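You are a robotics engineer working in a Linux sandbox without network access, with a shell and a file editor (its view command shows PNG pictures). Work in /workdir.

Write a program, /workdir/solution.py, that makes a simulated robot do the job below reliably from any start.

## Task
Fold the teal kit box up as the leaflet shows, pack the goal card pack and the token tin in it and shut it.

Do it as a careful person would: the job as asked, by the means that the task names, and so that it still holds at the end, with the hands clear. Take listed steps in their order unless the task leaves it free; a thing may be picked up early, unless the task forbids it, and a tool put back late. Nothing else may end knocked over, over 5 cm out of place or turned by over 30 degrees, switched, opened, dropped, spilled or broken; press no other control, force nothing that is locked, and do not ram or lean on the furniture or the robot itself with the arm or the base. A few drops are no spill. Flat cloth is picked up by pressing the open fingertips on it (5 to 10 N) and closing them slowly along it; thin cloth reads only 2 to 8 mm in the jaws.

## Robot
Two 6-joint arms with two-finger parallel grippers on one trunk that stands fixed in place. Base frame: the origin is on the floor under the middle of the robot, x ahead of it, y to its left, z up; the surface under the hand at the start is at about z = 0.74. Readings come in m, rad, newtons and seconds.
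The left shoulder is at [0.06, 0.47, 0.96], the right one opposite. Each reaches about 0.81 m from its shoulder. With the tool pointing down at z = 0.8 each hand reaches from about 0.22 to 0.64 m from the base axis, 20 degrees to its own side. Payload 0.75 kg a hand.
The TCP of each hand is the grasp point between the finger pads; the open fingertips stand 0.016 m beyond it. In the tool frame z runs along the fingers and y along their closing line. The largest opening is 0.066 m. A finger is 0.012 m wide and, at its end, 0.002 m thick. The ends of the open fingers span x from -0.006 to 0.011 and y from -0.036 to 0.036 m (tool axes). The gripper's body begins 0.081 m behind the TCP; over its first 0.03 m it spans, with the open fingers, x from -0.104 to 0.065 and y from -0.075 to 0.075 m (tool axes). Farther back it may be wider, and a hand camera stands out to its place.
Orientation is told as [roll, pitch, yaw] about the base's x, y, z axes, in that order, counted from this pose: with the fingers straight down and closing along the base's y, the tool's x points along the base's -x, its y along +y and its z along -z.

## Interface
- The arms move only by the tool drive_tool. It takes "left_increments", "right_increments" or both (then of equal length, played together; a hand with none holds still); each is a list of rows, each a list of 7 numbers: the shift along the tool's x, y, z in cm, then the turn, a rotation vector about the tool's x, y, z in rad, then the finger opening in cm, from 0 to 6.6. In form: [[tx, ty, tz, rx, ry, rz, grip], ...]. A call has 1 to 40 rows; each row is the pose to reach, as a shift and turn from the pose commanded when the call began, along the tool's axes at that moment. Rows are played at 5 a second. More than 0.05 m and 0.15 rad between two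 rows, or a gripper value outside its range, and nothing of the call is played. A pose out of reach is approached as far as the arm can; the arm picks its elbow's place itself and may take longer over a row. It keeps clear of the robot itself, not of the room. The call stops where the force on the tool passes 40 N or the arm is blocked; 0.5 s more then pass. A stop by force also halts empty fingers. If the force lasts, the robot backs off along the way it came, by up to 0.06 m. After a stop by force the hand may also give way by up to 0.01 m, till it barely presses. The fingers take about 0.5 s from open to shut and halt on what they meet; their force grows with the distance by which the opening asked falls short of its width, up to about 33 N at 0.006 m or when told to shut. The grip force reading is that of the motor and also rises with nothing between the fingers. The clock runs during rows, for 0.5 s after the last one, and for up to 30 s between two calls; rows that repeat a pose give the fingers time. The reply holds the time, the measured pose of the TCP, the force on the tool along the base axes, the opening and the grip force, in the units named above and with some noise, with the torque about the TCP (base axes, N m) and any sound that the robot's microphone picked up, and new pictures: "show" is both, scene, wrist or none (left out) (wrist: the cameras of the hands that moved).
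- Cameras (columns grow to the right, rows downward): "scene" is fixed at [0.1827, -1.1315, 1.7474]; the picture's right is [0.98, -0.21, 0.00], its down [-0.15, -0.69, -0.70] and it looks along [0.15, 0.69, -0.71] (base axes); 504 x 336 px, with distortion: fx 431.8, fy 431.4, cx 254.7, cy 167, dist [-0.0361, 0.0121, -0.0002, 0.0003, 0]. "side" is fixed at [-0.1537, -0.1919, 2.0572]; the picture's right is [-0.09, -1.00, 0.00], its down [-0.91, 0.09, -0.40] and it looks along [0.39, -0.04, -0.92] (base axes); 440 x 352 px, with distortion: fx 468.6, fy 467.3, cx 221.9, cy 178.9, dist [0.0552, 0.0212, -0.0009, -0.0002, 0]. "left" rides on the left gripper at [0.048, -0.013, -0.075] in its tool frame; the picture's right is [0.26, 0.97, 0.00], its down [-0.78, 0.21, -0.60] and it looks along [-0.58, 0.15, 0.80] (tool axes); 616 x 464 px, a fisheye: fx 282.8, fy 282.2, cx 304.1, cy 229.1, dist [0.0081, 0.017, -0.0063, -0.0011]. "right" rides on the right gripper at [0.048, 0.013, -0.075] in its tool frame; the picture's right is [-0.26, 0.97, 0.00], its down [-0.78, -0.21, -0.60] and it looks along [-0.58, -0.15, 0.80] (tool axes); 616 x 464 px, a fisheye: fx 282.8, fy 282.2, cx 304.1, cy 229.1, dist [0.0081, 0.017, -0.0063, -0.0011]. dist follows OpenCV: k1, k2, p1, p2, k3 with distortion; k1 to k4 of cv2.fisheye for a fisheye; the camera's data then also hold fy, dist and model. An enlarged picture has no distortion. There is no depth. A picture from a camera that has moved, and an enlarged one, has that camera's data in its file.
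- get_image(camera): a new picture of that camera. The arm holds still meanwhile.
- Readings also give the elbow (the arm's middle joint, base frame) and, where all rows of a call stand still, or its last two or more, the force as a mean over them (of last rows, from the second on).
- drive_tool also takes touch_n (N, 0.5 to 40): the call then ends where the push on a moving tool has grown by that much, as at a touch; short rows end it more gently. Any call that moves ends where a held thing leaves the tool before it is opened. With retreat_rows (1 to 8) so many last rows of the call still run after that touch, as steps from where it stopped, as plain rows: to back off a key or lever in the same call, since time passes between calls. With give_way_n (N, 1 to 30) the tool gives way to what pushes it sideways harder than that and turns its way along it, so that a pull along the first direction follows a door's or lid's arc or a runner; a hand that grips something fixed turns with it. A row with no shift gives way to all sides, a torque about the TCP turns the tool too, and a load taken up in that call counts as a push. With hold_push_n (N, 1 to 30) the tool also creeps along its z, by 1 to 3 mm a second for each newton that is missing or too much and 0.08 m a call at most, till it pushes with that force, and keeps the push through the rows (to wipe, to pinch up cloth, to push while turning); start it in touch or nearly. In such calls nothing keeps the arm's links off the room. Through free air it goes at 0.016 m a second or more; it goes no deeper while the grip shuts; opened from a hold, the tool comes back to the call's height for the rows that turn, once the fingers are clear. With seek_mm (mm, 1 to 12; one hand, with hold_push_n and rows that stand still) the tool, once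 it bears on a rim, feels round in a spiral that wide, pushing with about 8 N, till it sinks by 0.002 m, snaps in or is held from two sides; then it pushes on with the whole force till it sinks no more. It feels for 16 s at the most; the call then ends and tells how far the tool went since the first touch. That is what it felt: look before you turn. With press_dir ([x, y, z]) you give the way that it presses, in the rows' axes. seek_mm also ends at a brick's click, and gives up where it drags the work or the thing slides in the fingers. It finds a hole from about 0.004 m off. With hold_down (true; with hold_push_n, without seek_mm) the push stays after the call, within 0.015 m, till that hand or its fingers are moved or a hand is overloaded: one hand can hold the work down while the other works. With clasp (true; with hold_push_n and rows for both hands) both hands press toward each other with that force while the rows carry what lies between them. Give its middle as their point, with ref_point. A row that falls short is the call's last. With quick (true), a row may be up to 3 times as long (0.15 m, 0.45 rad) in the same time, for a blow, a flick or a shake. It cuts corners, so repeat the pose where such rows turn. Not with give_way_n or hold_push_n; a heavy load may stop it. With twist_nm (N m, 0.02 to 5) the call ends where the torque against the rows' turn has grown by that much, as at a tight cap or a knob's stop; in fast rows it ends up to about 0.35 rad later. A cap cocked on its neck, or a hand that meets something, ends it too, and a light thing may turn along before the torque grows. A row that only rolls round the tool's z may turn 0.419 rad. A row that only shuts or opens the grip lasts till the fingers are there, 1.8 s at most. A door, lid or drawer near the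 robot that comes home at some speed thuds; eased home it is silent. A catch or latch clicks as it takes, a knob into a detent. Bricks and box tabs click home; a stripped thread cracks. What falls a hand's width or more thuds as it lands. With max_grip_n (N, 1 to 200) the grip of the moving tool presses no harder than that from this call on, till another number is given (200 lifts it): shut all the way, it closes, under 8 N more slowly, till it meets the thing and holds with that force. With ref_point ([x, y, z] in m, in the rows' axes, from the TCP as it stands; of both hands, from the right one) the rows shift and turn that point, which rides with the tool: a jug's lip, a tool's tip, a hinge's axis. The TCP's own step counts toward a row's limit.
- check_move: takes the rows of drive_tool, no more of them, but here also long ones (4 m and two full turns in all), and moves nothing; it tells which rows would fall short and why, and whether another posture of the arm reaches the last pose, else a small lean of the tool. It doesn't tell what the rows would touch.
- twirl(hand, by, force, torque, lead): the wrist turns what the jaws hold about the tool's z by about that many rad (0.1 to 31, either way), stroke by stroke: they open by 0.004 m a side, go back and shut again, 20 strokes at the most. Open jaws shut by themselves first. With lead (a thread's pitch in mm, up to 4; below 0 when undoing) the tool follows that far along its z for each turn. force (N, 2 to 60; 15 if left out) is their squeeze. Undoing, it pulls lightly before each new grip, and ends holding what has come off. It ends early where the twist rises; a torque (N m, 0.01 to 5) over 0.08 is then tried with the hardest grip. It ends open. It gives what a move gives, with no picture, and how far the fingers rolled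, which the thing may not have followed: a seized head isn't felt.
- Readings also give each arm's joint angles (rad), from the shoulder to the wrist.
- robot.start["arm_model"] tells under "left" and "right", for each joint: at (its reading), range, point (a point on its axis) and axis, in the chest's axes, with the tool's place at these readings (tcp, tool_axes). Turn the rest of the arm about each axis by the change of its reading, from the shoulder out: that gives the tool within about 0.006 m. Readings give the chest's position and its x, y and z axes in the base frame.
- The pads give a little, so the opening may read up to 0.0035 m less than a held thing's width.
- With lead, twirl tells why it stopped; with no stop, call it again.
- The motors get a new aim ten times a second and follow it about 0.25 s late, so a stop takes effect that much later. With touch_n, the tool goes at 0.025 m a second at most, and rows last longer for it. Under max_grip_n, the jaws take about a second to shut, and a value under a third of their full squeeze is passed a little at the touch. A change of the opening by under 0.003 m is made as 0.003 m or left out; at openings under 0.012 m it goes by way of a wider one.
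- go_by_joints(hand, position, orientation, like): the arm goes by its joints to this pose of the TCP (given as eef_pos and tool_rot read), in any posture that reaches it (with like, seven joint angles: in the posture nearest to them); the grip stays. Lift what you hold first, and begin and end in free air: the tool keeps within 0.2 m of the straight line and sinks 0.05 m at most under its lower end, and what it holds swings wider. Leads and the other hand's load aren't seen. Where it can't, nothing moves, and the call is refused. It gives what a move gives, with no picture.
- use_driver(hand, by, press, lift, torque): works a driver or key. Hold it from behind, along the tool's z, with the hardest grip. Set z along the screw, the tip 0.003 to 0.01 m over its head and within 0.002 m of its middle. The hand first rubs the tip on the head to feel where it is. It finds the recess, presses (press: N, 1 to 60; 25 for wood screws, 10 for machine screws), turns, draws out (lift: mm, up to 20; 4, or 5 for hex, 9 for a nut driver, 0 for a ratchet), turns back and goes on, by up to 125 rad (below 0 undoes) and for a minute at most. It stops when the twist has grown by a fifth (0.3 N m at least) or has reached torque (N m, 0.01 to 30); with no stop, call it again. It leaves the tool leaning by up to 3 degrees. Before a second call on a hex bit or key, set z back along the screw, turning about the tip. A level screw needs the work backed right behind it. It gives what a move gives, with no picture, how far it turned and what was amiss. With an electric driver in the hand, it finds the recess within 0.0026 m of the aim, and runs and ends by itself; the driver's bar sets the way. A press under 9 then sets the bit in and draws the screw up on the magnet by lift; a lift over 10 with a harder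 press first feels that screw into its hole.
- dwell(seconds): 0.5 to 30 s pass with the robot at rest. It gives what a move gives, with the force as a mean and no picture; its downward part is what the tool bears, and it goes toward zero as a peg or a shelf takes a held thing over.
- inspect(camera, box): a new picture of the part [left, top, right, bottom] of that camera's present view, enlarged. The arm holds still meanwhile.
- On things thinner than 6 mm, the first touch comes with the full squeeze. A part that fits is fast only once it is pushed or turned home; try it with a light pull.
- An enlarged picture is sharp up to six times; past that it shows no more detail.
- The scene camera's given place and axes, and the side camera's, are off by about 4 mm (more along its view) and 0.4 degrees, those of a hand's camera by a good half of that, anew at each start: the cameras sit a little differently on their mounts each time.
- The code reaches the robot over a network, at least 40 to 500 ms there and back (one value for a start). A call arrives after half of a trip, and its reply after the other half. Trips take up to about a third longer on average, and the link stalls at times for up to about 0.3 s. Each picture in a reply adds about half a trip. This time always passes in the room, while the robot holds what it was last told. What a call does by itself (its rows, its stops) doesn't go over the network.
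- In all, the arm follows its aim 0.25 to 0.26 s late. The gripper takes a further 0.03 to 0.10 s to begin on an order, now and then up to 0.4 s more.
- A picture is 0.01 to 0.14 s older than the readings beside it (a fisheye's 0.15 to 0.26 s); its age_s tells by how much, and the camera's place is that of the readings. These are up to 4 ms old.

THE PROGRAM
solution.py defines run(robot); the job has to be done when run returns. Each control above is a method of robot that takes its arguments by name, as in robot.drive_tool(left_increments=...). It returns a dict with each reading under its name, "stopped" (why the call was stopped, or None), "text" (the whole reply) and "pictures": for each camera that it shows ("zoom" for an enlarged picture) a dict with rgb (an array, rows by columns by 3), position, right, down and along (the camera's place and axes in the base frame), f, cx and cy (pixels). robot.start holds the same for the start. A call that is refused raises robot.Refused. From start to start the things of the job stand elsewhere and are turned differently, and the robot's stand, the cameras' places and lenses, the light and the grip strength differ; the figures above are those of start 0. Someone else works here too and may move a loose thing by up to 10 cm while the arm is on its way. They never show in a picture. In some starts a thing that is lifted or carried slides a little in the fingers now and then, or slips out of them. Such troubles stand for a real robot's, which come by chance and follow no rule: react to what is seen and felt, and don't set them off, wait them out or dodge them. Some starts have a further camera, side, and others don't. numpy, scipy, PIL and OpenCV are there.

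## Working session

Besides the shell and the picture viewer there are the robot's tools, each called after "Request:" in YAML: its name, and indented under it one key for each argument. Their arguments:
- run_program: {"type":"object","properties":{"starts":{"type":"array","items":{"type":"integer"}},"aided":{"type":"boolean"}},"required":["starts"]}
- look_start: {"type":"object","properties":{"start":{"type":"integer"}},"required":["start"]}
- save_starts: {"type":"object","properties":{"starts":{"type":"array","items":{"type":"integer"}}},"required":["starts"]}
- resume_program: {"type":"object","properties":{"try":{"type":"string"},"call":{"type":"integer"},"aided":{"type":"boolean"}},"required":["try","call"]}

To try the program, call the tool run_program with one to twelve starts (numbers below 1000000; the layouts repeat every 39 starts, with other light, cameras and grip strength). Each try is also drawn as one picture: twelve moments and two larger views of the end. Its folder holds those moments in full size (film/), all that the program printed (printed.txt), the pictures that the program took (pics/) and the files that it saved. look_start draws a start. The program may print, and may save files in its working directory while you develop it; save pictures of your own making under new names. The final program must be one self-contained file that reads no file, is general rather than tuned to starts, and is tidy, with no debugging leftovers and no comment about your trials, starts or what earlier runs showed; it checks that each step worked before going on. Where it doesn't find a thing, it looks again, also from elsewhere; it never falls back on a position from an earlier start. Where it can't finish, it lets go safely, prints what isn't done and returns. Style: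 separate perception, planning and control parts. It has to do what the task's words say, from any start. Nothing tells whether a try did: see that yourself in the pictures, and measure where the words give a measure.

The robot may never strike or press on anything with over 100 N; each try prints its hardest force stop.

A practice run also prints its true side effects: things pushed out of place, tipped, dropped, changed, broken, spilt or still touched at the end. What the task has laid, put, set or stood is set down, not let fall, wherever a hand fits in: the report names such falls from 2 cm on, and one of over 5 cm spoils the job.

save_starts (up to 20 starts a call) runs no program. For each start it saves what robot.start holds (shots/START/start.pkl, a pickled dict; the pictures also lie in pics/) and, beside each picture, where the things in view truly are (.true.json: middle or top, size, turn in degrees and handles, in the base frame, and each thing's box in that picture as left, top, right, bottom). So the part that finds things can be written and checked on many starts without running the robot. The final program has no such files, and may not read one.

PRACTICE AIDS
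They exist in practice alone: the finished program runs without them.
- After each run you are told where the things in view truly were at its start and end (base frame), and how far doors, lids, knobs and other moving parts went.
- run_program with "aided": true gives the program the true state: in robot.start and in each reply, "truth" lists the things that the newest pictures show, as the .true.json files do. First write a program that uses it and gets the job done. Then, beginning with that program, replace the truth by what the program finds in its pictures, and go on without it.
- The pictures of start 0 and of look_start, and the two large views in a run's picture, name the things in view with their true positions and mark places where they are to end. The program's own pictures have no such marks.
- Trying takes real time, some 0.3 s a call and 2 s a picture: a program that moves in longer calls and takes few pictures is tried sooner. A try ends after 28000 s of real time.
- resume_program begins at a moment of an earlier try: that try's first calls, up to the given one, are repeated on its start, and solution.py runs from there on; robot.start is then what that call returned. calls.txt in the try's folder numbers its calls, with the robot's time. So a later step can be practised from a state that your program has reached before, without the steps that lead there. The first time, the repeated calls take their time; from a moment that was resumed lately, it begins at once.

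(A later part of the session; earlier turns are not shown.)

```bash
cd /workdir && cat src/00_head.py src/10_models.py src/12_hand.py
```

```text
"""Fold the teal kit box, pack the card pack and the token tin in it, and shut it.

Lengths are in mm, angles in degrees (joint angles in rad), forces in N.
Box frame: the origin lies on the table under the middle of the box floor, v points
to the lid, u to the far side (to the right, seen from the box's front) and z up.
"""
import re
from collections import Counter, namedtuple
from contextlib import suppress
from functools import partial
from itertools import product

import cv2
import numpy as np
from scipy.ndimage import map_coordinates
from scipy.optimize import least_squares
from scipy.spatial import cKDTree
from scipy.spatial.transform import Rotation

LEFT, RIGHT = "left", "right"
HANDS = (LEFT, RIGHT)
OTHER = {LEFT: RIGHT, RIGHT: LEFT}
DEG = np.pi / 180
TABLE = 740.0
ATTEMPTS = 4
UP = np.array([0.0, 0.0, 1.0])
TOOL_DOWN = np.diag([-1.0, 1.0, -1.0])


class Trouble(Exception):
    """A step did not work."""


class Stopped(Trouble):
    """The robot ended a move early."""


def vec(*values):
    return np.array(values, float)


def sin(degrees):
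    return np.sin(degrees * DEG)


def cos(degrees):
    return np.cos(degrees * DEG)


def wrap(degrees, period=360):
    return (degrees + period / 2) % period - period / 2


def rotation(vector):
    return cv2.Rodrigues(np.array(vector, float))[0]


def rotation_vector(matrix):
    return Rotation.from_matrix(matrix).as_rotvec()


def about(axis, degrees):
    """Rotation about the x (0), y (1) or z (2) axis; an array of angles gives a stack."""
    c, s = cos(np.asarray(degrees, float)), sin(np.asarray(degrees, float))
    i, j = (axis + 1) % 3, (axis + 2) % 3
    matrix = np.zeros(c.shape + (3, 3))
    matrix[..., axis, axis] = 1
    matrix[..., i, i] = matrix[..., j, j] = c
    matrix[..., j, i], matrix[..., i, j] = s, -s
    return matrix


def attitude(heading=0, pitch=0, roll=0):
    """Tool axes: pitch points the fingers along the heading, roll to its left."""
    return about(2, heading) @ about(0, roll) @ about(1, -pitch) @ TOOL_DOWN


def leaning(heading, by, toward):
    """Tool axes with the wrist leant by an angle toward a compass direction."""
    return rotation(vec(-sin(toward), cos(toward), 0) * by * DEG) @ attitude(heading)


def length(vectors):
    return np.linalg.norm(vectors, axis=-1)


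# ======================================================================================
# Models: the box, the things to pack, the arms and the grippers
# ======================================================================================

CARD = 2.7
MID = CARD / 2
FLOOR_U, FLOOR_V, WALL, WALL_TOP = 84.0, 71.6, 43.1, 6.7
EAR_V, WING_U, LID_V, FLAP_V = 68.2, 79.6, 114.7, 247.6
SIDE_NAME = {1: "far", -1: "near"}
END_NAME = {1: "back", -1: "front"}

Panel = namedtuple("Panel", "parent hinge outward outline")


def make_panels():
    """The flat blank, parents first; outlines run counter-clockwise."""
    def mirrored(points):
        return [(-u, v) for u, v in points[::-1]]

    def both(points):
        return points + mirrored(points)

    panels = {
        "floor": Panel(None, None, None, both([(84, -71.6), (84, 71.6)])),
        "front wall": Panel("floor", (0, -71.6), (0, -1), both([(84, -114.7), (84, -71.6)])),
        "wall top": Panel("front wall", (0, -114.7), (0, -1), both([(81.5, -121.4), (81.5, -114.7)])),
        "inner wall": Panel("wall top", (0, -121.4), (0, -1), both(
            [(28, -162), (30, -164.7), (61, -164.7), (63, -162), (78.5, -162), (81.5, -121.4)])),
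        "back wall": Panel("floor", (0, 71.6), (0, 1), both([(84, 71.6), (84, 114.7)])),
        "lid": Panel("back wall", (0, 114.7), (0, 1), both([(79.7, 114.7), (79.7, 247.6)])),
        "flap": Panel("lid", (0, 247.6), (0, 1), both([(74.5, 247.6), (63, 282)])),
    }
    for s, name in SIDE_NAME.items():
        placed = list if s > 0 else mirrored
        side = name + " side"
        panels[side] = Panel("floor", (84 * s, 0), (s, 0), placed(
            [(84, -68.2), (127.2, -68.2), (127.2, 68.2), (84, 68.2)]))
        panels[name + " front ear"] = Panel(side, (0, -68.2), (0, -1), placed(
            [(86.8, -123.5), (115, -123.5), (125, -107), (125, -68.2), (86.8, -68.2)]))
        panels[name + " back ear"] = Panel(side, (0, 68.2), (0, 1), placed(
            [(86.8, 68.2), (125, 68.2), (125, 100), (115, 117.5), (86.8, 117.5)]))
        panels[name + " wing"] = Panel("lid", (79.6 * s, 0), (s, 0), placed(
            [(79.6, 120.5), (88, 123), (98, 131), (108, 144), (114.5, 158), (114.5, 227), (79.6, 240.5)]))
    return panels


PANELS = make_panels()
NAMES = list(PANELS)
HINGES = NAMES[1:]
SIDES, FRONT_EARS, BACK_EARS, WINGS = (tuple(f"{name} {part}" for name in SIDE_NAME.values())
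                                       for part in ("side", "front ear", "back ear", "wing"))


def chain(name):
    """The hinges between the floor and a panel."""
    return [] if name == "floor" else chain(PANELS[name].parent) + [name]


def hull_lines(outline):
    """Outward normals and offsets of an outline's convex hull."""
    hull = cv2.convexHull(np.array(outline, np.float32))[:, 0].astype(float)
    edge = np.roll(hull, -1, 0) - hull
    normal = np.c_[edge[:, 1], -edge[:, 0]] / length(edge)[:, None]
    return normal, (hull * normal).sum(1)


HULLS = [hull_lines(panel.outline) for panel in PANELS.values()]
CARRIES = np.array([[hinge in chain(name) for hinge in HINGES] for name in NAMES])


def outside_by(index, points):
    """How far points of a panel's plane lie outside its outline."""
    normal, offset = HULLS[index]
    return (points[..., :2] @ normal.T - offset).max(-1)


def crease_at(index, point):
    """The hinge on which a point of a panel's outline lies, or -1 on a cut edge."""
    for other, name in enumerate(NAMES):
        joined = PANELS[name].parent == NAMES[index] or PANELS[NAMES[index]].parent == name
        if joined and outside_by(other, point) < 0.5:
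            return max(index, other) - 1
    return -1


def sample_panels(edge_step=4.0, face_step=13.0):
    """Rows of (panel, u, v, du, dv, hinge) along the outlines and of (panel, u, v) on the faces."""
    edges, faces = [], []
    for index, panel in enumerate(PANELS.values()):
        outline = np.array(panel.outline, float)
        for a, b in zip(outline, np.roll(outline, -1, 0)):
            count = int(length(b - a) / edge_step)
            for i in range(count):
                point = a + (b - a) * (i + 0.5) / count
                edges.append((index, *point, *(b - a) / length(b - a), crease_at(index, point)))
        low, high = outline.min(0) + 3, outline.max(0) - 3
        grid = product(*(np.linspace(a, b, int((b - a) / face_step) + 2) for a, b in zip(low, high)))
        faces += [(index, *point) for point in grid if outside_by(index, np.array(point)) < -2.9]
    return np.array(edges), np.array(faces)


EDGE_SAMPLES, FACE_SAMPLES = sample_panels()


class Placed:
    """Something with a frame on the table, at a place (x, y, yaw)."""

    place = None

    @property
    def origin(self):
        return vec(*self.place[:2], TABLE)

    @property
    def axes(self):
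        return about(2, self.place[2])

    def to_base(self, points):
        return np.asarray(points, float) @ self.axes.T + self.origin

    def to_own(self, points):
        return (np.asarray(points, float) - self.origin) @ self.axes


class Box(Placed):
    """Place and hinge angles of the box."""

    name = "box"

    def __init__(self, state=()):
        self.state = np.zeros(3 + len(HINGES))
        self.state[:len(state)] = state
        self.place = self.state[:3]

    def __getitem__(self, hinge):
        return self.state[3 + HINGES.index(hinge)]

    def folded(self, angles):
        box = Box(self.state)
        for hinge, angle in angles.items():
            box.state[3 + HINGES.index(hinge)] = angle
        return box

    def moved(self, place):
        return Box(np.r_[place, self.state[3:]])

    def shifted(self, by):
        return self.moved((*self.to_base(by)[:2], self.place[2]))

    def rolled(self):
        """Whether the inner wall is down behind the front wall; nothing else keeps that upright."""
        return self["front wall"] > 75

    def shut(self):
        """Whether the lid is so far down that its flap is inside."""
        return self.rolled() and self["back wall"] + self["lid"] > 165

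    def held(self):
        """The angles of the hinges that a rolled front wall holds, and of those inside a shut box."""
        if not self.rolled():
            return {}
        held = dict.fromkeys(("front wall", *SIDES, *FRONT_EARS), 89) | {"wall top": 86, "inner wall": 94}
        if self.shut():
            held |= dict.fromkeys((*BACK_EARS, *WINGS), 92) | {"flap": 86}
        return held

    def settled(self):
        return self.folded(self.held())

    def outline(self):
        return self.points(EDGE_SAMPLES)

    def footprint(self):
        """Points of the table that lie under the box."""
        points = np.vstack([self.points(), self.outline()[::2]])
        return np.c_[points[:, :2], np.full(len(points), TABLE)]

    def frames(self):
        """For each panel, the turn and shift from the flat blank to the base frame."""
        frames = {"floor": (self.axes, self.origin)}
        for name, angle in zip(HINGES, self.state[3:]):
            parent, hinge, outward, _ = PANELS[name]
            turn, shift = frames[parent]
            fold = rotation(vec(outward[1], -outward[0], 0) * angle * DEG)
            pivot = vec(*hinge, MID)
            frames[name] = turn @ fold, shift + turn @ (pivot - fold @ pivot)
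        return tuple(map(np.array, zip(*frames.values())))

    def points(self, samples=FACE_SAMPLES):
        """Samples in the middle of the card, in the base frame."""
        turns, shifts = self.frames()
        index = samples[:, 0].astype(int)
        flat = np.c_[samples[:, 1:3], np.full(len(samples), MID)]
        return np.einsum("nij,nj->ni", turns[index], flat) + shifts[index]


THING_HEIGHT = 19.0
PLATE_EDGE, PLATE_HEIGHTS = 170.0, (50.0, 93.0)
TABLE_DEPTH = 490.0
LEAFLET_SLOPE, LEAFLET_HEIGHT = 0.73, 265.0


def outside(*gaps):
    """Distance from a region, given how far a point lies beyond each of its faces."""
    gaps = np.broadcast_arrays(*gaps)
    return np.sqrt(sum(np.maximum(gap, 0) ** 2 for gap in gaps)) + np.minimum(np.maximum.reduce(gaps), 0)


class Room(namedtuple("Room", "far end leaflet_foot leaflet_edge")):
    """The table's far edge (x) and left end (y), and the foot (x) and left edge (y) of the leaning leaflet."""

    def clearance(self, points):
        """How much room points in the base frame have to spare."""
        x, y, z = points[..., 0], points[..., 1], points[..., 2] - TABLE
        plate = outside(x - PLATE_EDGE, z - PLATE_HEIGHTS[1], PLATE_HEIGHTS[0] - z) - 20
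        wall = self.far - x - np.where(z < 160, 15, 30)
        slope = (self.leaflet_foot + LEAFLET_SLOPE * z - x) / np.hypot(1, LEAFLET_SLOPE)
        leaflet = outside(slope, y - self.leaflet_edge, z - LEAFLET_HEIGHT) - 8
        table = np.where(z < -4, y - self.end - 8, np.inf)
        return np.minimum(np.minimum(plate, wall), np.minimum(leaflet, table))

    def support(self, points):
        """How far points lie inside the table's outline."""
        return np.minimum(self.end - points[..., 1], points[..., 0] - (self.far - TABLE_DEPTH))


def body_clearance(points):
    """How much room commanded points have from the part of its body that the robot keeps its hands off."""
    return outside(points[..., 0] - PLATE_EDGE, points[..., 2] - TABLE - PLATE_HEIGHTS[1]) - 15


class Thing(Placed):
    """A flat thing with rounded corners, lying at some height; it is gripped across its own x axis."""

    def __init__(self, name, half, rounding, place=(0, 0, 0), base=0.0):
        self.name, self.half, self.rounding, self.place, self.base = name, vec(*half), rounding, vec(*place), base
        self.round = rounding == max(half)

    def moved(self, place, base=None):
        return Thing(self.name, self.half, self.rounding, place, self.base if base is None else base)

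    def riding(self, before, after):
        """The thing after the box that it lies in has moved."""
        return self.moved((*after.to_base(before.to_own(self.origin))[:2], self.place[2] + after.place[2] - before.place[2]))

    def distance(self, points):
        own = self.to_own(points)
        gaps = np.abs(own[..., :2]) - self.half + self.rounding
        return outside(outside(gaps[..., 0], gaps[..., 1]) - self.rounding, own[..., 2] - self.base - THING_HEIGHT)

    def rim(self, inset=0.0, count=48):
        """Points round the top face in its own frame."""
        angles = np.arange(count) * 360 / count
        rays = np.c_[cos(angles), sin(angles)]
        reach = self.half[0] - inset if self.round else 1 / np.abs(rays / (self.half - inset)).max(1)[:, None]
        return np.c_[rays * reach, np.full(count, self.base + THING_HEIGHT)]

    def outline(self):
        return self.to_base(np.vstack([self.rim(), self.rim() - THING_HEIGHT * UP]))


PACK = Thing("goal card pack", (28, 43), 0)
TIN = Thing("token tin", (27, 27), 27)


UPPER_ARM, FOREARM, HAND_LENGTH = np.hypot(59.5, 300.0), 300.0, 199.8
ELBOW_OFFSET = np.arctan2(59.5, 300.0)
JOINT_RANGE = np.array([(-175, 175), (-104, 70), (2, 178), (-175, 175), (-105, 126), (-175, 175)]) * DEG
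JOINT_AXES = ((2, -1), (1, 1), (1, 1), (2, -1), (1, 1), (2, -1))
LINKS = np.array([(0, 0, 0), (59.5, 0, 300), (0, 0, 200), (0, 0, 100), (0, 0, 105), (0, 0, 94.8)])
SHOULDER = {LEFT: vec(60, 470, 960), RIGHT: vec(60, -470, 960)}


def forward(hand, joints):
    """TCP, tool axes, and a point on and the direction of each joint's axis."""
    point, axes, pivots, directions = SHOULDER[hand], np.eye(3), [], []
    for (axis, sign), link, angle in zip(JOINT_AXES, LINKS, joints):
        pivots.append(point)
        directions.append(sign * axes[:, axis])
        axes = axes @ about(axis, sign * angle / DEG)
        point = point + axes @ link
    return point, axes, np.array(pivots), np.array(directions)


def inverse(hand, tcp, axes):
    """Joint angles (elbow up, wrist unflipped) for one pose or a stack of poses."""
    wrist = tcp - HAND_LENGTH * axes[..., 2] - SHOULDER[hand]
    out, height = np.hypot(wrist[..., 0], wrist[..., 1]), wrist[..., 2]
    bend = np.arccos(np.clip((out ** 2 + height ** 2 - UPPER_ARM ** 2 - FOREARM ** 2)
                             / (2 * UPPER_ARM * FOREARM), -1, 1))
    waist = -np.arctan2(wrist[..., 1], wrist[..., 0])
    upper = np.arctan2(out, height) - np.arctan2(FOREARM * np.sin(bend), UPPER_ARM + FOREARM * np.cos(bend))
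    rest = about(1, -(upper + bend) / DEG) @ about(2, waist / DEG) @ axes
    return np.stack([waist, upper - ELBOW_OFFSET, bend + ELBOW_OFFSET,
                     -np.arctan2(rest[..., 1, 2], rest[..., 0, 2]),
                     np.arccos(np.clip(rest[..., 2, 2], -1, 1)),
                     -np.arctan2(rest[..., 2, 1], -rest[..., 2, 0])], -1)


def tool_pose(reply, hand):
    """The TCP and the tool axes as a reply reads them."""
    axes = Rotation.from_euler("xyz", reply[hand + "_tool_rot"]).as_matrix() @ TOOL_DOWN
    return 1000 * np.array(reply[hand + "_eef_pos"]), axes


OPEN = 66.0


def frustum(first, second):
    """Corners of two rectangles (x0, x1, y0, y1, z) in tool axes."""
    return np.array([(x, y, z) for x0, x1, y0, y1, z in (first, second) for x in (x0, x1) for y in (y0, y1)], float)


FINGER = frustum((-3, 9, 0, 2, 16), (-26, 30, 6, 25, -48))
GRIPPER_BODY = np.vstack([
    frustum((-15, 21, -75, 75, -74), (-15, 21, -75, 75, -98)),
    frustum((43, 65, -24, 24, -70), (20, 65, -24, 24, -92)),
    frustum((-110, -95, -25, 25, -97), (-110, -40, -25, 25, -137)),
    frustum((-33, 33, -33, 33, -150), (-33, 33, -33, 33, -220))])


def fingers(opening):
    """Corner points of the two fingers in tool axes."""
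    return [(FINGER + vec(0, opening / 2, 0)) * (1, s, 1) for s in (1, -1)]
```

```bash
cd /workdir && cat src/50_control.py src/60_job.py
```

```text
# ======================================================================================
# Control
# ======================================================================================

STIFFNESS = 1300 * np.array([43, 265, 227, 10.4, 37, 10.4])    # N mm per rad
SAG = np.array([0, 0.04, 0.032, 0.12, 0.15, 0]) / 1000         # rad per mm of the hand's lever
READING_SIGNS = {LEFT: np.ones(6), RIGHT: vec(-1, 1, 1, -1, 1, -1)}
FRICTION = np.array([0.0017, 0.002, 0.0075, 0.003, 0.003, 0.003])
MOST_ROWS, MOST_SHORT = 40, (0.012, 0.04)                      # of one call; m and rad


def point_jacobian(hand, joints, point):
    """How a point of the tool moves with each joint."""
    tcp, axes, pivots, directions = forward(hand, joints)
    return np.cross(directions, tcp + axes @ point - pivots).T


class Arm:
    """Turns true poses into commands that allow for the soft, rubbing joints."""

    def __init__(self, calibration):
        self.hand, self.calibration = calibration.hand, calibration
        self.command = self.joints = self.anchor = self.sliding = None

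    def restart(self, tcp, axes):
        self.command = Pose(tcp, axes, OPEN, np.zeros(3), TIP)
        self.joints = self.anchor = inverse(self.hand, tcp, axes)
        self.sliding = np.zeros(6)

    def resting(self, tcp, axes):
        """The command under which the arm stays at a pose that is read."""
        joints = inverse(self.hand, tcp, axes)
        return Pose(*forward(self.hand, joints - SAG * self.lever(joints))[:2], OPEN, np.zeros(3), np.zeros(3))

    def lever(self, joints):
        """The lever of the hand's weight about each joint."""
        return -point_jacobian(self.hand, joints, vec(0, 0, -120))[2]

    def joints_at(self, pose):
        joints = self.calibration.readings(pose.tcp, pose.axes)
        if (np.abs(joints - JOINT_RANGE.mean(1)) > np.ptp(JOINT_RANGE, axis=1) / 2 - 0.01).any() \
                or length(self.calibration.tool(joints)[0] - pose.tcp) > 1:
            raise Trouble(f"a pose is out of the {self.hand} arm's reach")
        return joints

    def arch(self, goal):
        """Joint angles on the way to a pose; the shoulder keeps the hand up till it is nearly there."""
        path = np.linspace(self.joints, self.joints_at(goal), 41)
        tcps = np.array([forward(self.hand, joints)[0] for joints in path])
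        first, last, shares = tcps[0, 2], tcps[-1, 2], np.linspace(0, 1, len(path))
        heights = first + (last - first) * shares ** 4 if first > last else last + (first - last) * (1 - shares) ** 4
        path[:, 1] -= np.maximum(heights - tcps[:, 2], 0) / length((tcps - SHOULDER[self.hand])[:, :2])
        return path

    def commands(self, path):
        """The poses to command, beginning with the last one, so that the hand goes through the true ones."""
        commands = [self.command]
        for pose in path:
            self.joints = joints = self.joints_at(pose)
            moved = np.abs(joints - self.anchor) > 0.002
            self.sliding = np.where(moved, np.sign(joints - self.anchor), self.sliding)
            self.anchor = np.where(moved, joints, self.anchor)
            lever = self.lever(joints)
            friction = FRICTION + vec(0, 2.8e-5 * abs(lever[1]), 0, 0, 0, 0)
            load = pose.force @ point_jacobian(self.hand, joints, pose.point) / STIFFNESS
            tcp, axes = forward(self.hand, joints - SAG * lever + friction * self.sliding + load)[:2]
            commands.append(pose._replace(tcp=tcp, axes=axes, point=np.zeros(3)))
        self.command = commands[-1]
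        return commands


def increment(first, pose):
    """A row of drive_tool."""
    row = *((pose.tcp - first.tcp) @ first.axes / 10), *rotation_vector(first.axes.T @ pose.axes), pose.grip / 10
    return [float(value) for value in row[:6]] + [float(np.clip(row[6], 0, OPEN / 10))]


def row_size(first, second):
    """A step's size as a share of the longest row."""
    return max(length(second.tcp - first.tcp) / 48, length(rotation_vector(first.axes.T @ second.axes)) / 0.145)


class Hands(Mover):
    """Plays moves on the robot."""

    def __init__(self, robot, calibrations, on_arrival):
        super().__init__()
        self.robot, self.reply, self.holding, self.on_arrival = robot, robot.start, None, on_arrival
        self.arms = {hand: Arm(calibrations[hand]) for hand in HANDS}
        self.unsure = False     # whether the robot's command may differ from the one that was sent

    def call(self, control, **arguments):
        self.reply = control(**arguments)
        self.clicks += str(self.reply.get("heard")).count("click")

    def reset(self, hand):
        """Go by joints to where the hand is, so that the robot's command is known."""
        tcp, axes = tool_pose(self.reply, hand)
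        joints, arm = inverse(hand, tcp, axes), self.arms[hand]
        self.call(self.robot.go_by_joints, hand=hand, position=(tcp / 1000).tolist(),
                  orientation=Rotation.from_matrix(axes @ TOOL_DOWN).as_euler("xyz").tolist(),
                  like=np.insert(joints * READING_SIGNS[hand], 2, 0).tolist())
        arm.restart(tcp, axes)
        self.pose[hand] = Pose(*arm.calibration.tool(joints), self.width(hand), np.zeros(3), TIP)

    def nudge(self, shifts, **options):
        """Shift hands by (base frame vector, opening), from wherever the robot has them."""
        count = int(max(length(shift) for shift, _ in shifts.values()) / 8) + 3
        rows = {hand + "_increments": [[*(shift @ tool_pose(self.reply, hand)[1] * share / 10).tolist(), 0, 0, 0, grip / 10]
                                       for share in np.linspace(0, 1, count)] for hand, (shift, grip) in shifts.items()}
        self.call(self.robot.drive_tool, **rows, **options)

    def back_off(self):
        """After a move that went wrong: set down what is held, let go, and get the hands up into free air."""
        self.call(self.robot.dwell, seconds=0.5)
        if self.holding and self.width(self.holding) > 40:
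            height = tool_pose(self.reply, self.holding)[0][2] - TABLE
            self.nudge({self.holding: (-height * UP, SHUT)}, touch_n=8)
        self.holding, self.unsure = None, False
        grips = {hand: float(min(self.width(hand) + 12, OPEN)) for hand in HANDS}
        self.nudge({hand: (8 * UP, grips[hand]) for hand in HANDS}, max_grip_n=200)
        for back, up in ((35, 10), (10, 70)):
            low = [hand for hand in HANDS if tool_pose(self.reply, hand)[0][2] < TABLE + 150]
            if low:
                self.nudge({hand: (up * UP - back * tool_pose(self.reply, hand)[1][:, 2], grips[hand]) for hand in low})
        for _ in range(ATTEMPTS):
            try:
                for hand in HANDS:
                    self.reset(hand)
                return
            except self.robot.Refused:
                self.nudge({LEFT: (vec(10, 40, 25), grips[LEFT]), RIGHT: (vec(10, -40, 25), grips[RIGHT])})
        raise Trouble("the arms are stuck")

    def recalibrated(self):
        for hand, arm in self.arms.items():
            tcp, axes = arm.calibration.tool(arm.joints)
            self.pose[hand] = self.pose[hand]._replace(tcp=tcp, axes=axes)

    def play(self, paths, **options):
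        count = max(map(len, paths.values()))
        for hand, path in paths.items():
            path += path[-1:] * (count - len(path))
            for pose in path:
                self.arms[hand].joints_at(pose)
        commands = {hand: self.arms[hand].commands(path) for hand, path in paths.items()}
        self.pose.update({hand: path[-1] for hand, path in paths.items()})
        self.send_all(commands, **options)

    def send_all(self, commands, **options):
        while commands:
            commands = self.send(commands, options)

    def send(self, commands, options):
        """Make one call; the first commands are those that the robot has. Returns what is left to send."""
        steps = [list(zip(poses, poses[1:])) for poses in commands.values()]
        parts = [1 + int(max(row_size(*step) for step in together)) for together in zip(*steps)]
        commands = {hand: poses[:1] + [self.between(a, b, (k + 1) / n) for a, b, n in zip(poses, poses[1:], parts)
                                       for k in range(n)] for hand, poses in commands.items()}
        rows = {hand + "_increments": [increment(poses[0], pose) for pose in poses[1:MOST_ROWS + 1]]
                for hand, poses in commands.items()}
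        last = sum(parts) <= MOST_ROWS
        try:
            self.call(self.robot.drive_tool, **rows, **{k: v for k, v in options.items() if last or k != "show"})
        except self.robot.Refused as refusal:
            raise Stopped(str(refusal)) from refusal
        stop = self.reply["stopped"] or ""
        if "left the tool" in stop and not self.holding:
            # A panel has come away from the fingers, as it may; the robot now holds both hands where they are.
            row = min(int(re.search(r"row (\d+)", stop)[1]), sum(parts))
            self.send_all({hand: [arm.resting(*tool_pose(self.reply, hand)),
                                  commands[hand][row] if hand in commands else arm.command]
                           for hand, arm in self.arms.items()})
            return {hand: poses[row:] for hand, poses in commands.items() if poses[row + 1:]}
        shortfalls = np.array(re.findall(r"short by ([\d.]+) m and ([\d.]+) rad", self.reply["text"]), float).reshape(-1, 2)
        if stop or (shortfalls > MOST_SHORT).any():
            raise Stopped(stop or "the robot could not follow a move")
        self.unsure |= "out of reach" in self.reply["text"]
        return {} if last else {hand: poses[MOST_ROWS:] for hand, poses in commands.items()}

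    def travel(self, rest=0, **ways):
        """Go through free air by the joints, staying high on the way; options of drive_tool may come along."""
        if self.unsure:
            self.back_off()
        options = {key: ways.pop(key) for key in list(ways) if key not in HANDS}
        goals = {hand: self.goal(self.pose[hand], way) for hand, way in ways.items()}
        arches = {hand: self.arms[hand].arch(goal) for hand, goal in goals.items()}
        sizes = []
        for hand, arch in arches.items():
            poses = [self.arms[hand].calibration.tool(joints) for joints in arch]
            sizes.append([max(length(b - a) / 28, length(rotation_vector(axes_a.T @ axes_b)) / 0.115, 1e-4)
                          for (a, axes_a), (b, axes_b) in zip(poses, poses[1:])])
        covered = np.r_[0, np.cumsum(np.max(sizes, 0))]
        count = int(covered[-1]) + 1
        marks = covered[-1] * np.r_[np.arange(1, count) / count, 1 - 0.3 / count, np.ones(1 + rest)]
        self.play({hand: [Pose(*self.arms[hand].calibration.tool(joints), *goals[hand][2:])
                          for joints in np.transpose([np.interp(marks, covered, joint) for joint in arch.T])]
                   for hand, arch in arches.items()}, **options)
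        # The robot may drop its command after a jolt without a word; the hands then miss their aims.
        self.unsure |= rest > 0 and max(length(self.tip(hand) - self.aim(hand)) for hand in ways) > 10

    def approach(self, **ways):
        """Go to where a step begins, and have the cameras check what lies below."""
        self.travel(rest=1, show="wrist", **ways)
        self.on_arrival([(hand, self.reply["pictures"][hand]) for hand in ways])

    def width(self, hand):
        return 1000 * self.reply[hand + "_width"]

    def load(self, hand):
        return length(vec(*self.reply[hand + "_force"]))

    def tip(self, hand):
        """Where the hand's working point has got to, in the box frame."""
        tcp, axes = self.arms[hand].calibration.tool(inverse(hand, *tool_pose(self.reply, hand)))
        return self.work.to_own(tcp + axes @ self.pose[hand].point)

    def missing(self, hand):
        """The force that would bring the working point to its aim, in box axes."""
        jacobian = point_jacobian(hand, self.arms[hand].joints, self.pose[hand].point)
        compliance = jacobian / STIFFNESS @ jacobian.T + 0.3 * np.eye(3)
        return np.linalg.solve(compliance, self.work.axes @ (self.aim(hand) - self.tip(hand))) @ self.work.axes


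# ======================================================================================
# The job
# ======================================================================================

class Job:
    """Keeps what is known of the scene and works through the stages, looking after each."""

    def __init__(self, robot):
        self.calibrations = {hand: Calibration(hand, robot.start) for hand in HANDS}
        self.hands = Hands(robot, self.calibrations, self.check_box)
        self.box, self.room, self.planner = Box(), None, None
        self.things = {thing.name: thing for thing in (PACK, TIN)}
        self.finished, self.doubted = 0, None

    def attempt(self, action, *arguments):
        """Run an action; if it goes wrong, get the hands clear. Tells whether it ran through."""
        try:
            action(*arguments)
            return True
        except Trouble as trouble:
            print(f"Trying again: {trouble}")
            self.hands.back_off()
            return False

    # ---- looking

    def photograph(self, *viewpoints):
        """Take a picture with each hand from each pair of waypoints."""
        pictures = []
        for ways in viewpoints:
            self.hands.work = GROUND
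            if not any(self.attempt(partial(self.hands.travel, rest=2, show="wrist", **ways)) for _ in range(ATTEMPTS)):
                raise Trouble("the hands can't get to where they look from")
            pictures += [(hand, self.hands.reply["pictures"][hand]) for hand in ways]
        return pictures

    def views(self, pictures):
        return [View(picture, self.calibrations[hand]) for hand, picture in pictures]

    def survey(self):
        """Find the blank, calibrate the arms on it, and find the room and the things."""
        for hand in HANDS:
            self.hands.reset(hand)
        for aside_by in (0, 0, 120, -120):
            middle = Box((340, aside_by, 0))
            pictures = self.photograph(lookouts(middle))
            self.box = locate_box(self.views(pictures), middle, 240, 90)
            pictures += self.photograph(*[lookouts(self.box, shift, angles) for shift, angles in SURVEY])
            self.box, agreeing = calibrate(pictures, self.calibrations, self.box)
            self.hands.recalibrated()
            if agreeing > 0.75:
                break
            for calibration in self.calibrations.values():
                calibration.errors = np.zeros_like(calibration.errors)
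            self.hands.recalibrated()
        else:
            raise Trouble("the flat box isn't seen clearly")
        for hand, calibration in self.calibrations.items():
            calibration.wood = wood_colour(self.views(pair for pair in pictures if pair[0] == hand), self.box)
        views = self.views(pictures)
        self.room = find_room(views, self.box)
        self.planner = Planner(self.room)
        self.find_things(views, list(self.things))

    def look(self, guess, loose=()):
        """Measure the box again, and the things as far as they are in view. Returns the views."""
        before, riding = self.box, [thing for thing in self.things.values() if self.packed(thing)]
        for outward in (0, 0, 60, 120):
            views = self.views(self.photograph(nodding(guess, -9, outward), nodding(guess, 9, outward)))
            self.box = track_box(views, guess, loose)
            if teal_share(views, self.box) < 0.65:
                guess = locate_box(views, guess, 240, 90)
            elif length(self.box.place[:2] - guess.place[:2]) > 70:
                guess = self.box
            else:
                break
        else:
            raise Trouble("the box isn't found")
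        self.things.update({thing.name: thing.riding(before, self.box) for thing in riding})
        if not self.box.shut():
            for name, thing in self.things.items():
                self.things[name] = find_thing(views, thing, self.box, self.room) or thing
        return views

    def confirm(self, work, seen_in_place):
        """Break off if something isn't seen in its place, unless a look has just found it there after such a doubt."""
        doubted, self.doubted = self.doubted, None
        if not seen_in_place and (doubted is None or length(doubted - work.place[:2]) > 10):
            self.doubted = work.place[:2]
            raise Trouble(f"the {work.name} may have moved")

    def check_box(self, pictures):
        """Make sure from close above that the box is still in its place."""
        views = self.views(pictures)
        found = locate_box(views, self.box, 108, 14, 2)
        self.confirm(self.box, length(found.place[:2] - self.box.place[:2]) < 15
                     or teal_share(views, found) < teal_share(views, self.box) + 0.1)

    def find_things(self, views, names):
        """Find things, if need be from more and more places."""
        viewpoints = [(-22, 0), (-22, 110), (-9, 220), (12, 60), (12, 170), (-35, 50)]
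        for name in names:
            while not (found := find_thing(views, self.things[name], self.box, self.room)):
                if not viewpoints:
                    raise Trouble(f"the {name} isn't found")
                views = views[-2:] + self.views(self.photograph(nodding(self.box, *viewpoints.pop(0))))
            self.things[name] = found

    def packed(self, thing):
        u, v = np.abs(self.box.to_own(thing.outline())).max(0)[:2]
        return self.box.rolled() and u < 74 and v < 58

    def loose_things(self):
        return [thing for thing in self.things.values() if not self.packed(thing)]

    def others(self, thing):
        return [other for other in self.things.values() if other.name != thing.name]

    # ---- shifting the box and the things

    def hovering(self, work, holds):
        """Waypoints for the hands above their holds; an idle hand keeps out of the way."""
        self.hands.work = work
        return {hand: aside(self.box, hand, work) for hand in HANDS} | {hold.hand: hover(hold) for hold in holds}

    def slide_box(self, place, options):
        """Slide the box toward a place by the best of some sets of holds. Tells whether the move ran through."""
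        holds, place = self.planner.box_move(options, self.box, place, self.loose_things())

        def action():
            self.hands.approach(**self.hovering(self.box, holds))
            if holds[0].grips:
                tow(self.hands, holds[0], place)
            else:
                slide(self.hands, holds, place)

        before, ran = self.box, self.attempt(action)
        self.look(self.box.moved(place) if ran else self.box)
        self.planner.learn(holds, before, self.box, place, ran)
        return ran

    def straighten_sides(self):
        """Pinch the sides upright: where they lean out, their ears stick up and block the inner wall."""
        for s, name in SIDE_NAME.items():
            pinches = pinches_on_side(s, (0, 25, -25), (0, 14, 26))
            for _ in range(ATTEMPTS - 1):
                if self.slide_box(self.box.place.copy(), pinches) and self.box[name + " side"] > 73:
                    break

    def shift_thing(self, shift):
        """Carry out a planned shift, after a close look at the thing from above."""
        thing, hold = shift.thing, shift.hold

        def action():
            self.hands.travel(rest=2, show="wrist", **self.hovering(thing, [hold]))
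            views = self.views([(hold.hand, self.hands.reply["pictures"][hold.hand])])
            seen = find_thing(views, thing, self.box, self.room, 30)
            in_place = seen and length(seen.place[:2] - thing.place[:2]) < 20
            self.confirm(thing, in_place)
            seen = seen if in_place else thing
            turn = 0 if thing.round else wrap(seen.place[2] - thing.place[2], 180)
            self.hands.work = seen = seen.moved((*seen.place[:2], thing.place[2] + turn))
            if hold.grips:
                route = self.planner.route(seen.place, shift.place, self.box, self.others(thing))
                transfer(self.hands, hold, route, shift.base)
            else:
                slide(self.hands, [hold], shift.place)

        ran = self.attempt(action)
        self.find_things(self.look(self.box), [thing.name])
        self.planner.learn([hold], thing, self.things[thing.name], shift.place, ran)

    def make_room(self, stages):
        """Shift things and the box till the first of the stages can be done."""
        planner = self.planner
        for _ in range(2 * ATTEMPTS):
            things = self.loose_things()
            if planner.margin(stages[0], self.box.place, things) >= ENOUGH:
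                return
            thing = planner.in_the_way(stages, self.box, things)
            shift = thing and planner.shift(thing, planner.parking(stages, self.box, thing), self.box, self.others(thing))
            if shift and shift.matters():
                self.shift_thing(shift)
                continue
            place = planner.station(stages, self.box, things)
            if planner.suits(stages[0], self.box.place, things) or (np.abs(place - self.box.place) < (4, 4, 2)).all():
                break
            self.slide_box(place, holds_on_box(self.box))
        if planner.margin(stages[0], self.box.place, self.loose_things()) <= HOPELESS:
            raise Trouble(f"there is no room to {stages[0].name}")

    # ---- the stages

    def prepare(self, stages):
        """Make good the folds that the first of the stages needs, and get the box into place for it."""
        stage = stages[0]
        for earlier in STAGES:
            if earlier.hinge in stage.needs and self.box[stage.hinge] < 20 and not earlier.done(self.box, 3):
                self.fold([earlier, *stages])
        self.make_room(stages)
        if stage.step is lock_front and not self.box.rolled():
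            self.straighten_sides()

    def fold(self, stages):
        """Do the first of the stages till it is seen to be done, bending further if it springs back too far."""
        stage, more, clicks = stages[0], 0, self.hands.clicks
        for tries in range(1, ATTEMPTS + 2):
            self.prepare(stages)
            self.hands.work = self.box
            ran = self.attempt(stage.act, self.hands, more)
            self.look(stage.expected(self.box), stage.goals)
            if stage.done(self.box, 2 * max(tries - 2, 0)) and (self.hands.clicks >= clicks + stage.clicks or tries >= 3):
                return
            aim, angle = stage.goals[stage.hinge][1], self.box[stage.hinge]
            if ran and angle > aim - 22:
                more += np.clip((aim - angle) / 0.7, 0, 20)
        raise Trouble(f"could not {stage.name}")

    def toward_berth(self, thing):
        """The next shift that packing a thing needs: into the box, to a spot where it is easier to take, or of
        what lies in its way in the box."""
        planner = self.planner
        target, gap = planner.berth(thing, self.box, self.others(thing))
        if gap < 3:
            thing, = self.others(thing)
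            target, _ = planner.berth(thing, self.box, [])
        scene = target, self.box, self.others(thing)
        shift = planner.packing(thing, *scene)
        if not shift or shift.score < 0:
            nearer = planner.shift(thing, planner.staging(thing, *scene), *scene[1:])
            return nearer if nearer and nearer.matters() else shift
        return shift

    def pack(self, stages):
        for _ in range(5 * ATTEMPTS):
            if not self.loose_things():
                return
            self.make_room(stages)
            shift = next(filter(None, map(self.toward_berth, self.loose_things())), None)
            if not shift:
                break
            self.shift_thing(shift)
        raise Trouble("could not pack the box")

    def work(self):
        if not self.planner:
            self.survey()
        while self.finished < len(STAGES):
            stages = STAGES[self.finished:]
            (self.fold if stages[0].goals else self.pack)(stages)
            self.planner.failures.clear()
            self.finished += 1


def run(robot):
    job = Job(robot)
    try:
        job.work()
        print("The box is folded, packed and shut.")
    except (Trouble, robot.Refused) as trouble:
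        print(f"Giving up: {trouble}. Not done: {', '.join(stage.name for stage in STAGES[job.finished:])}.")
        with suppress(Trouble, robot.Refused):
            job.hands.back_off()
```

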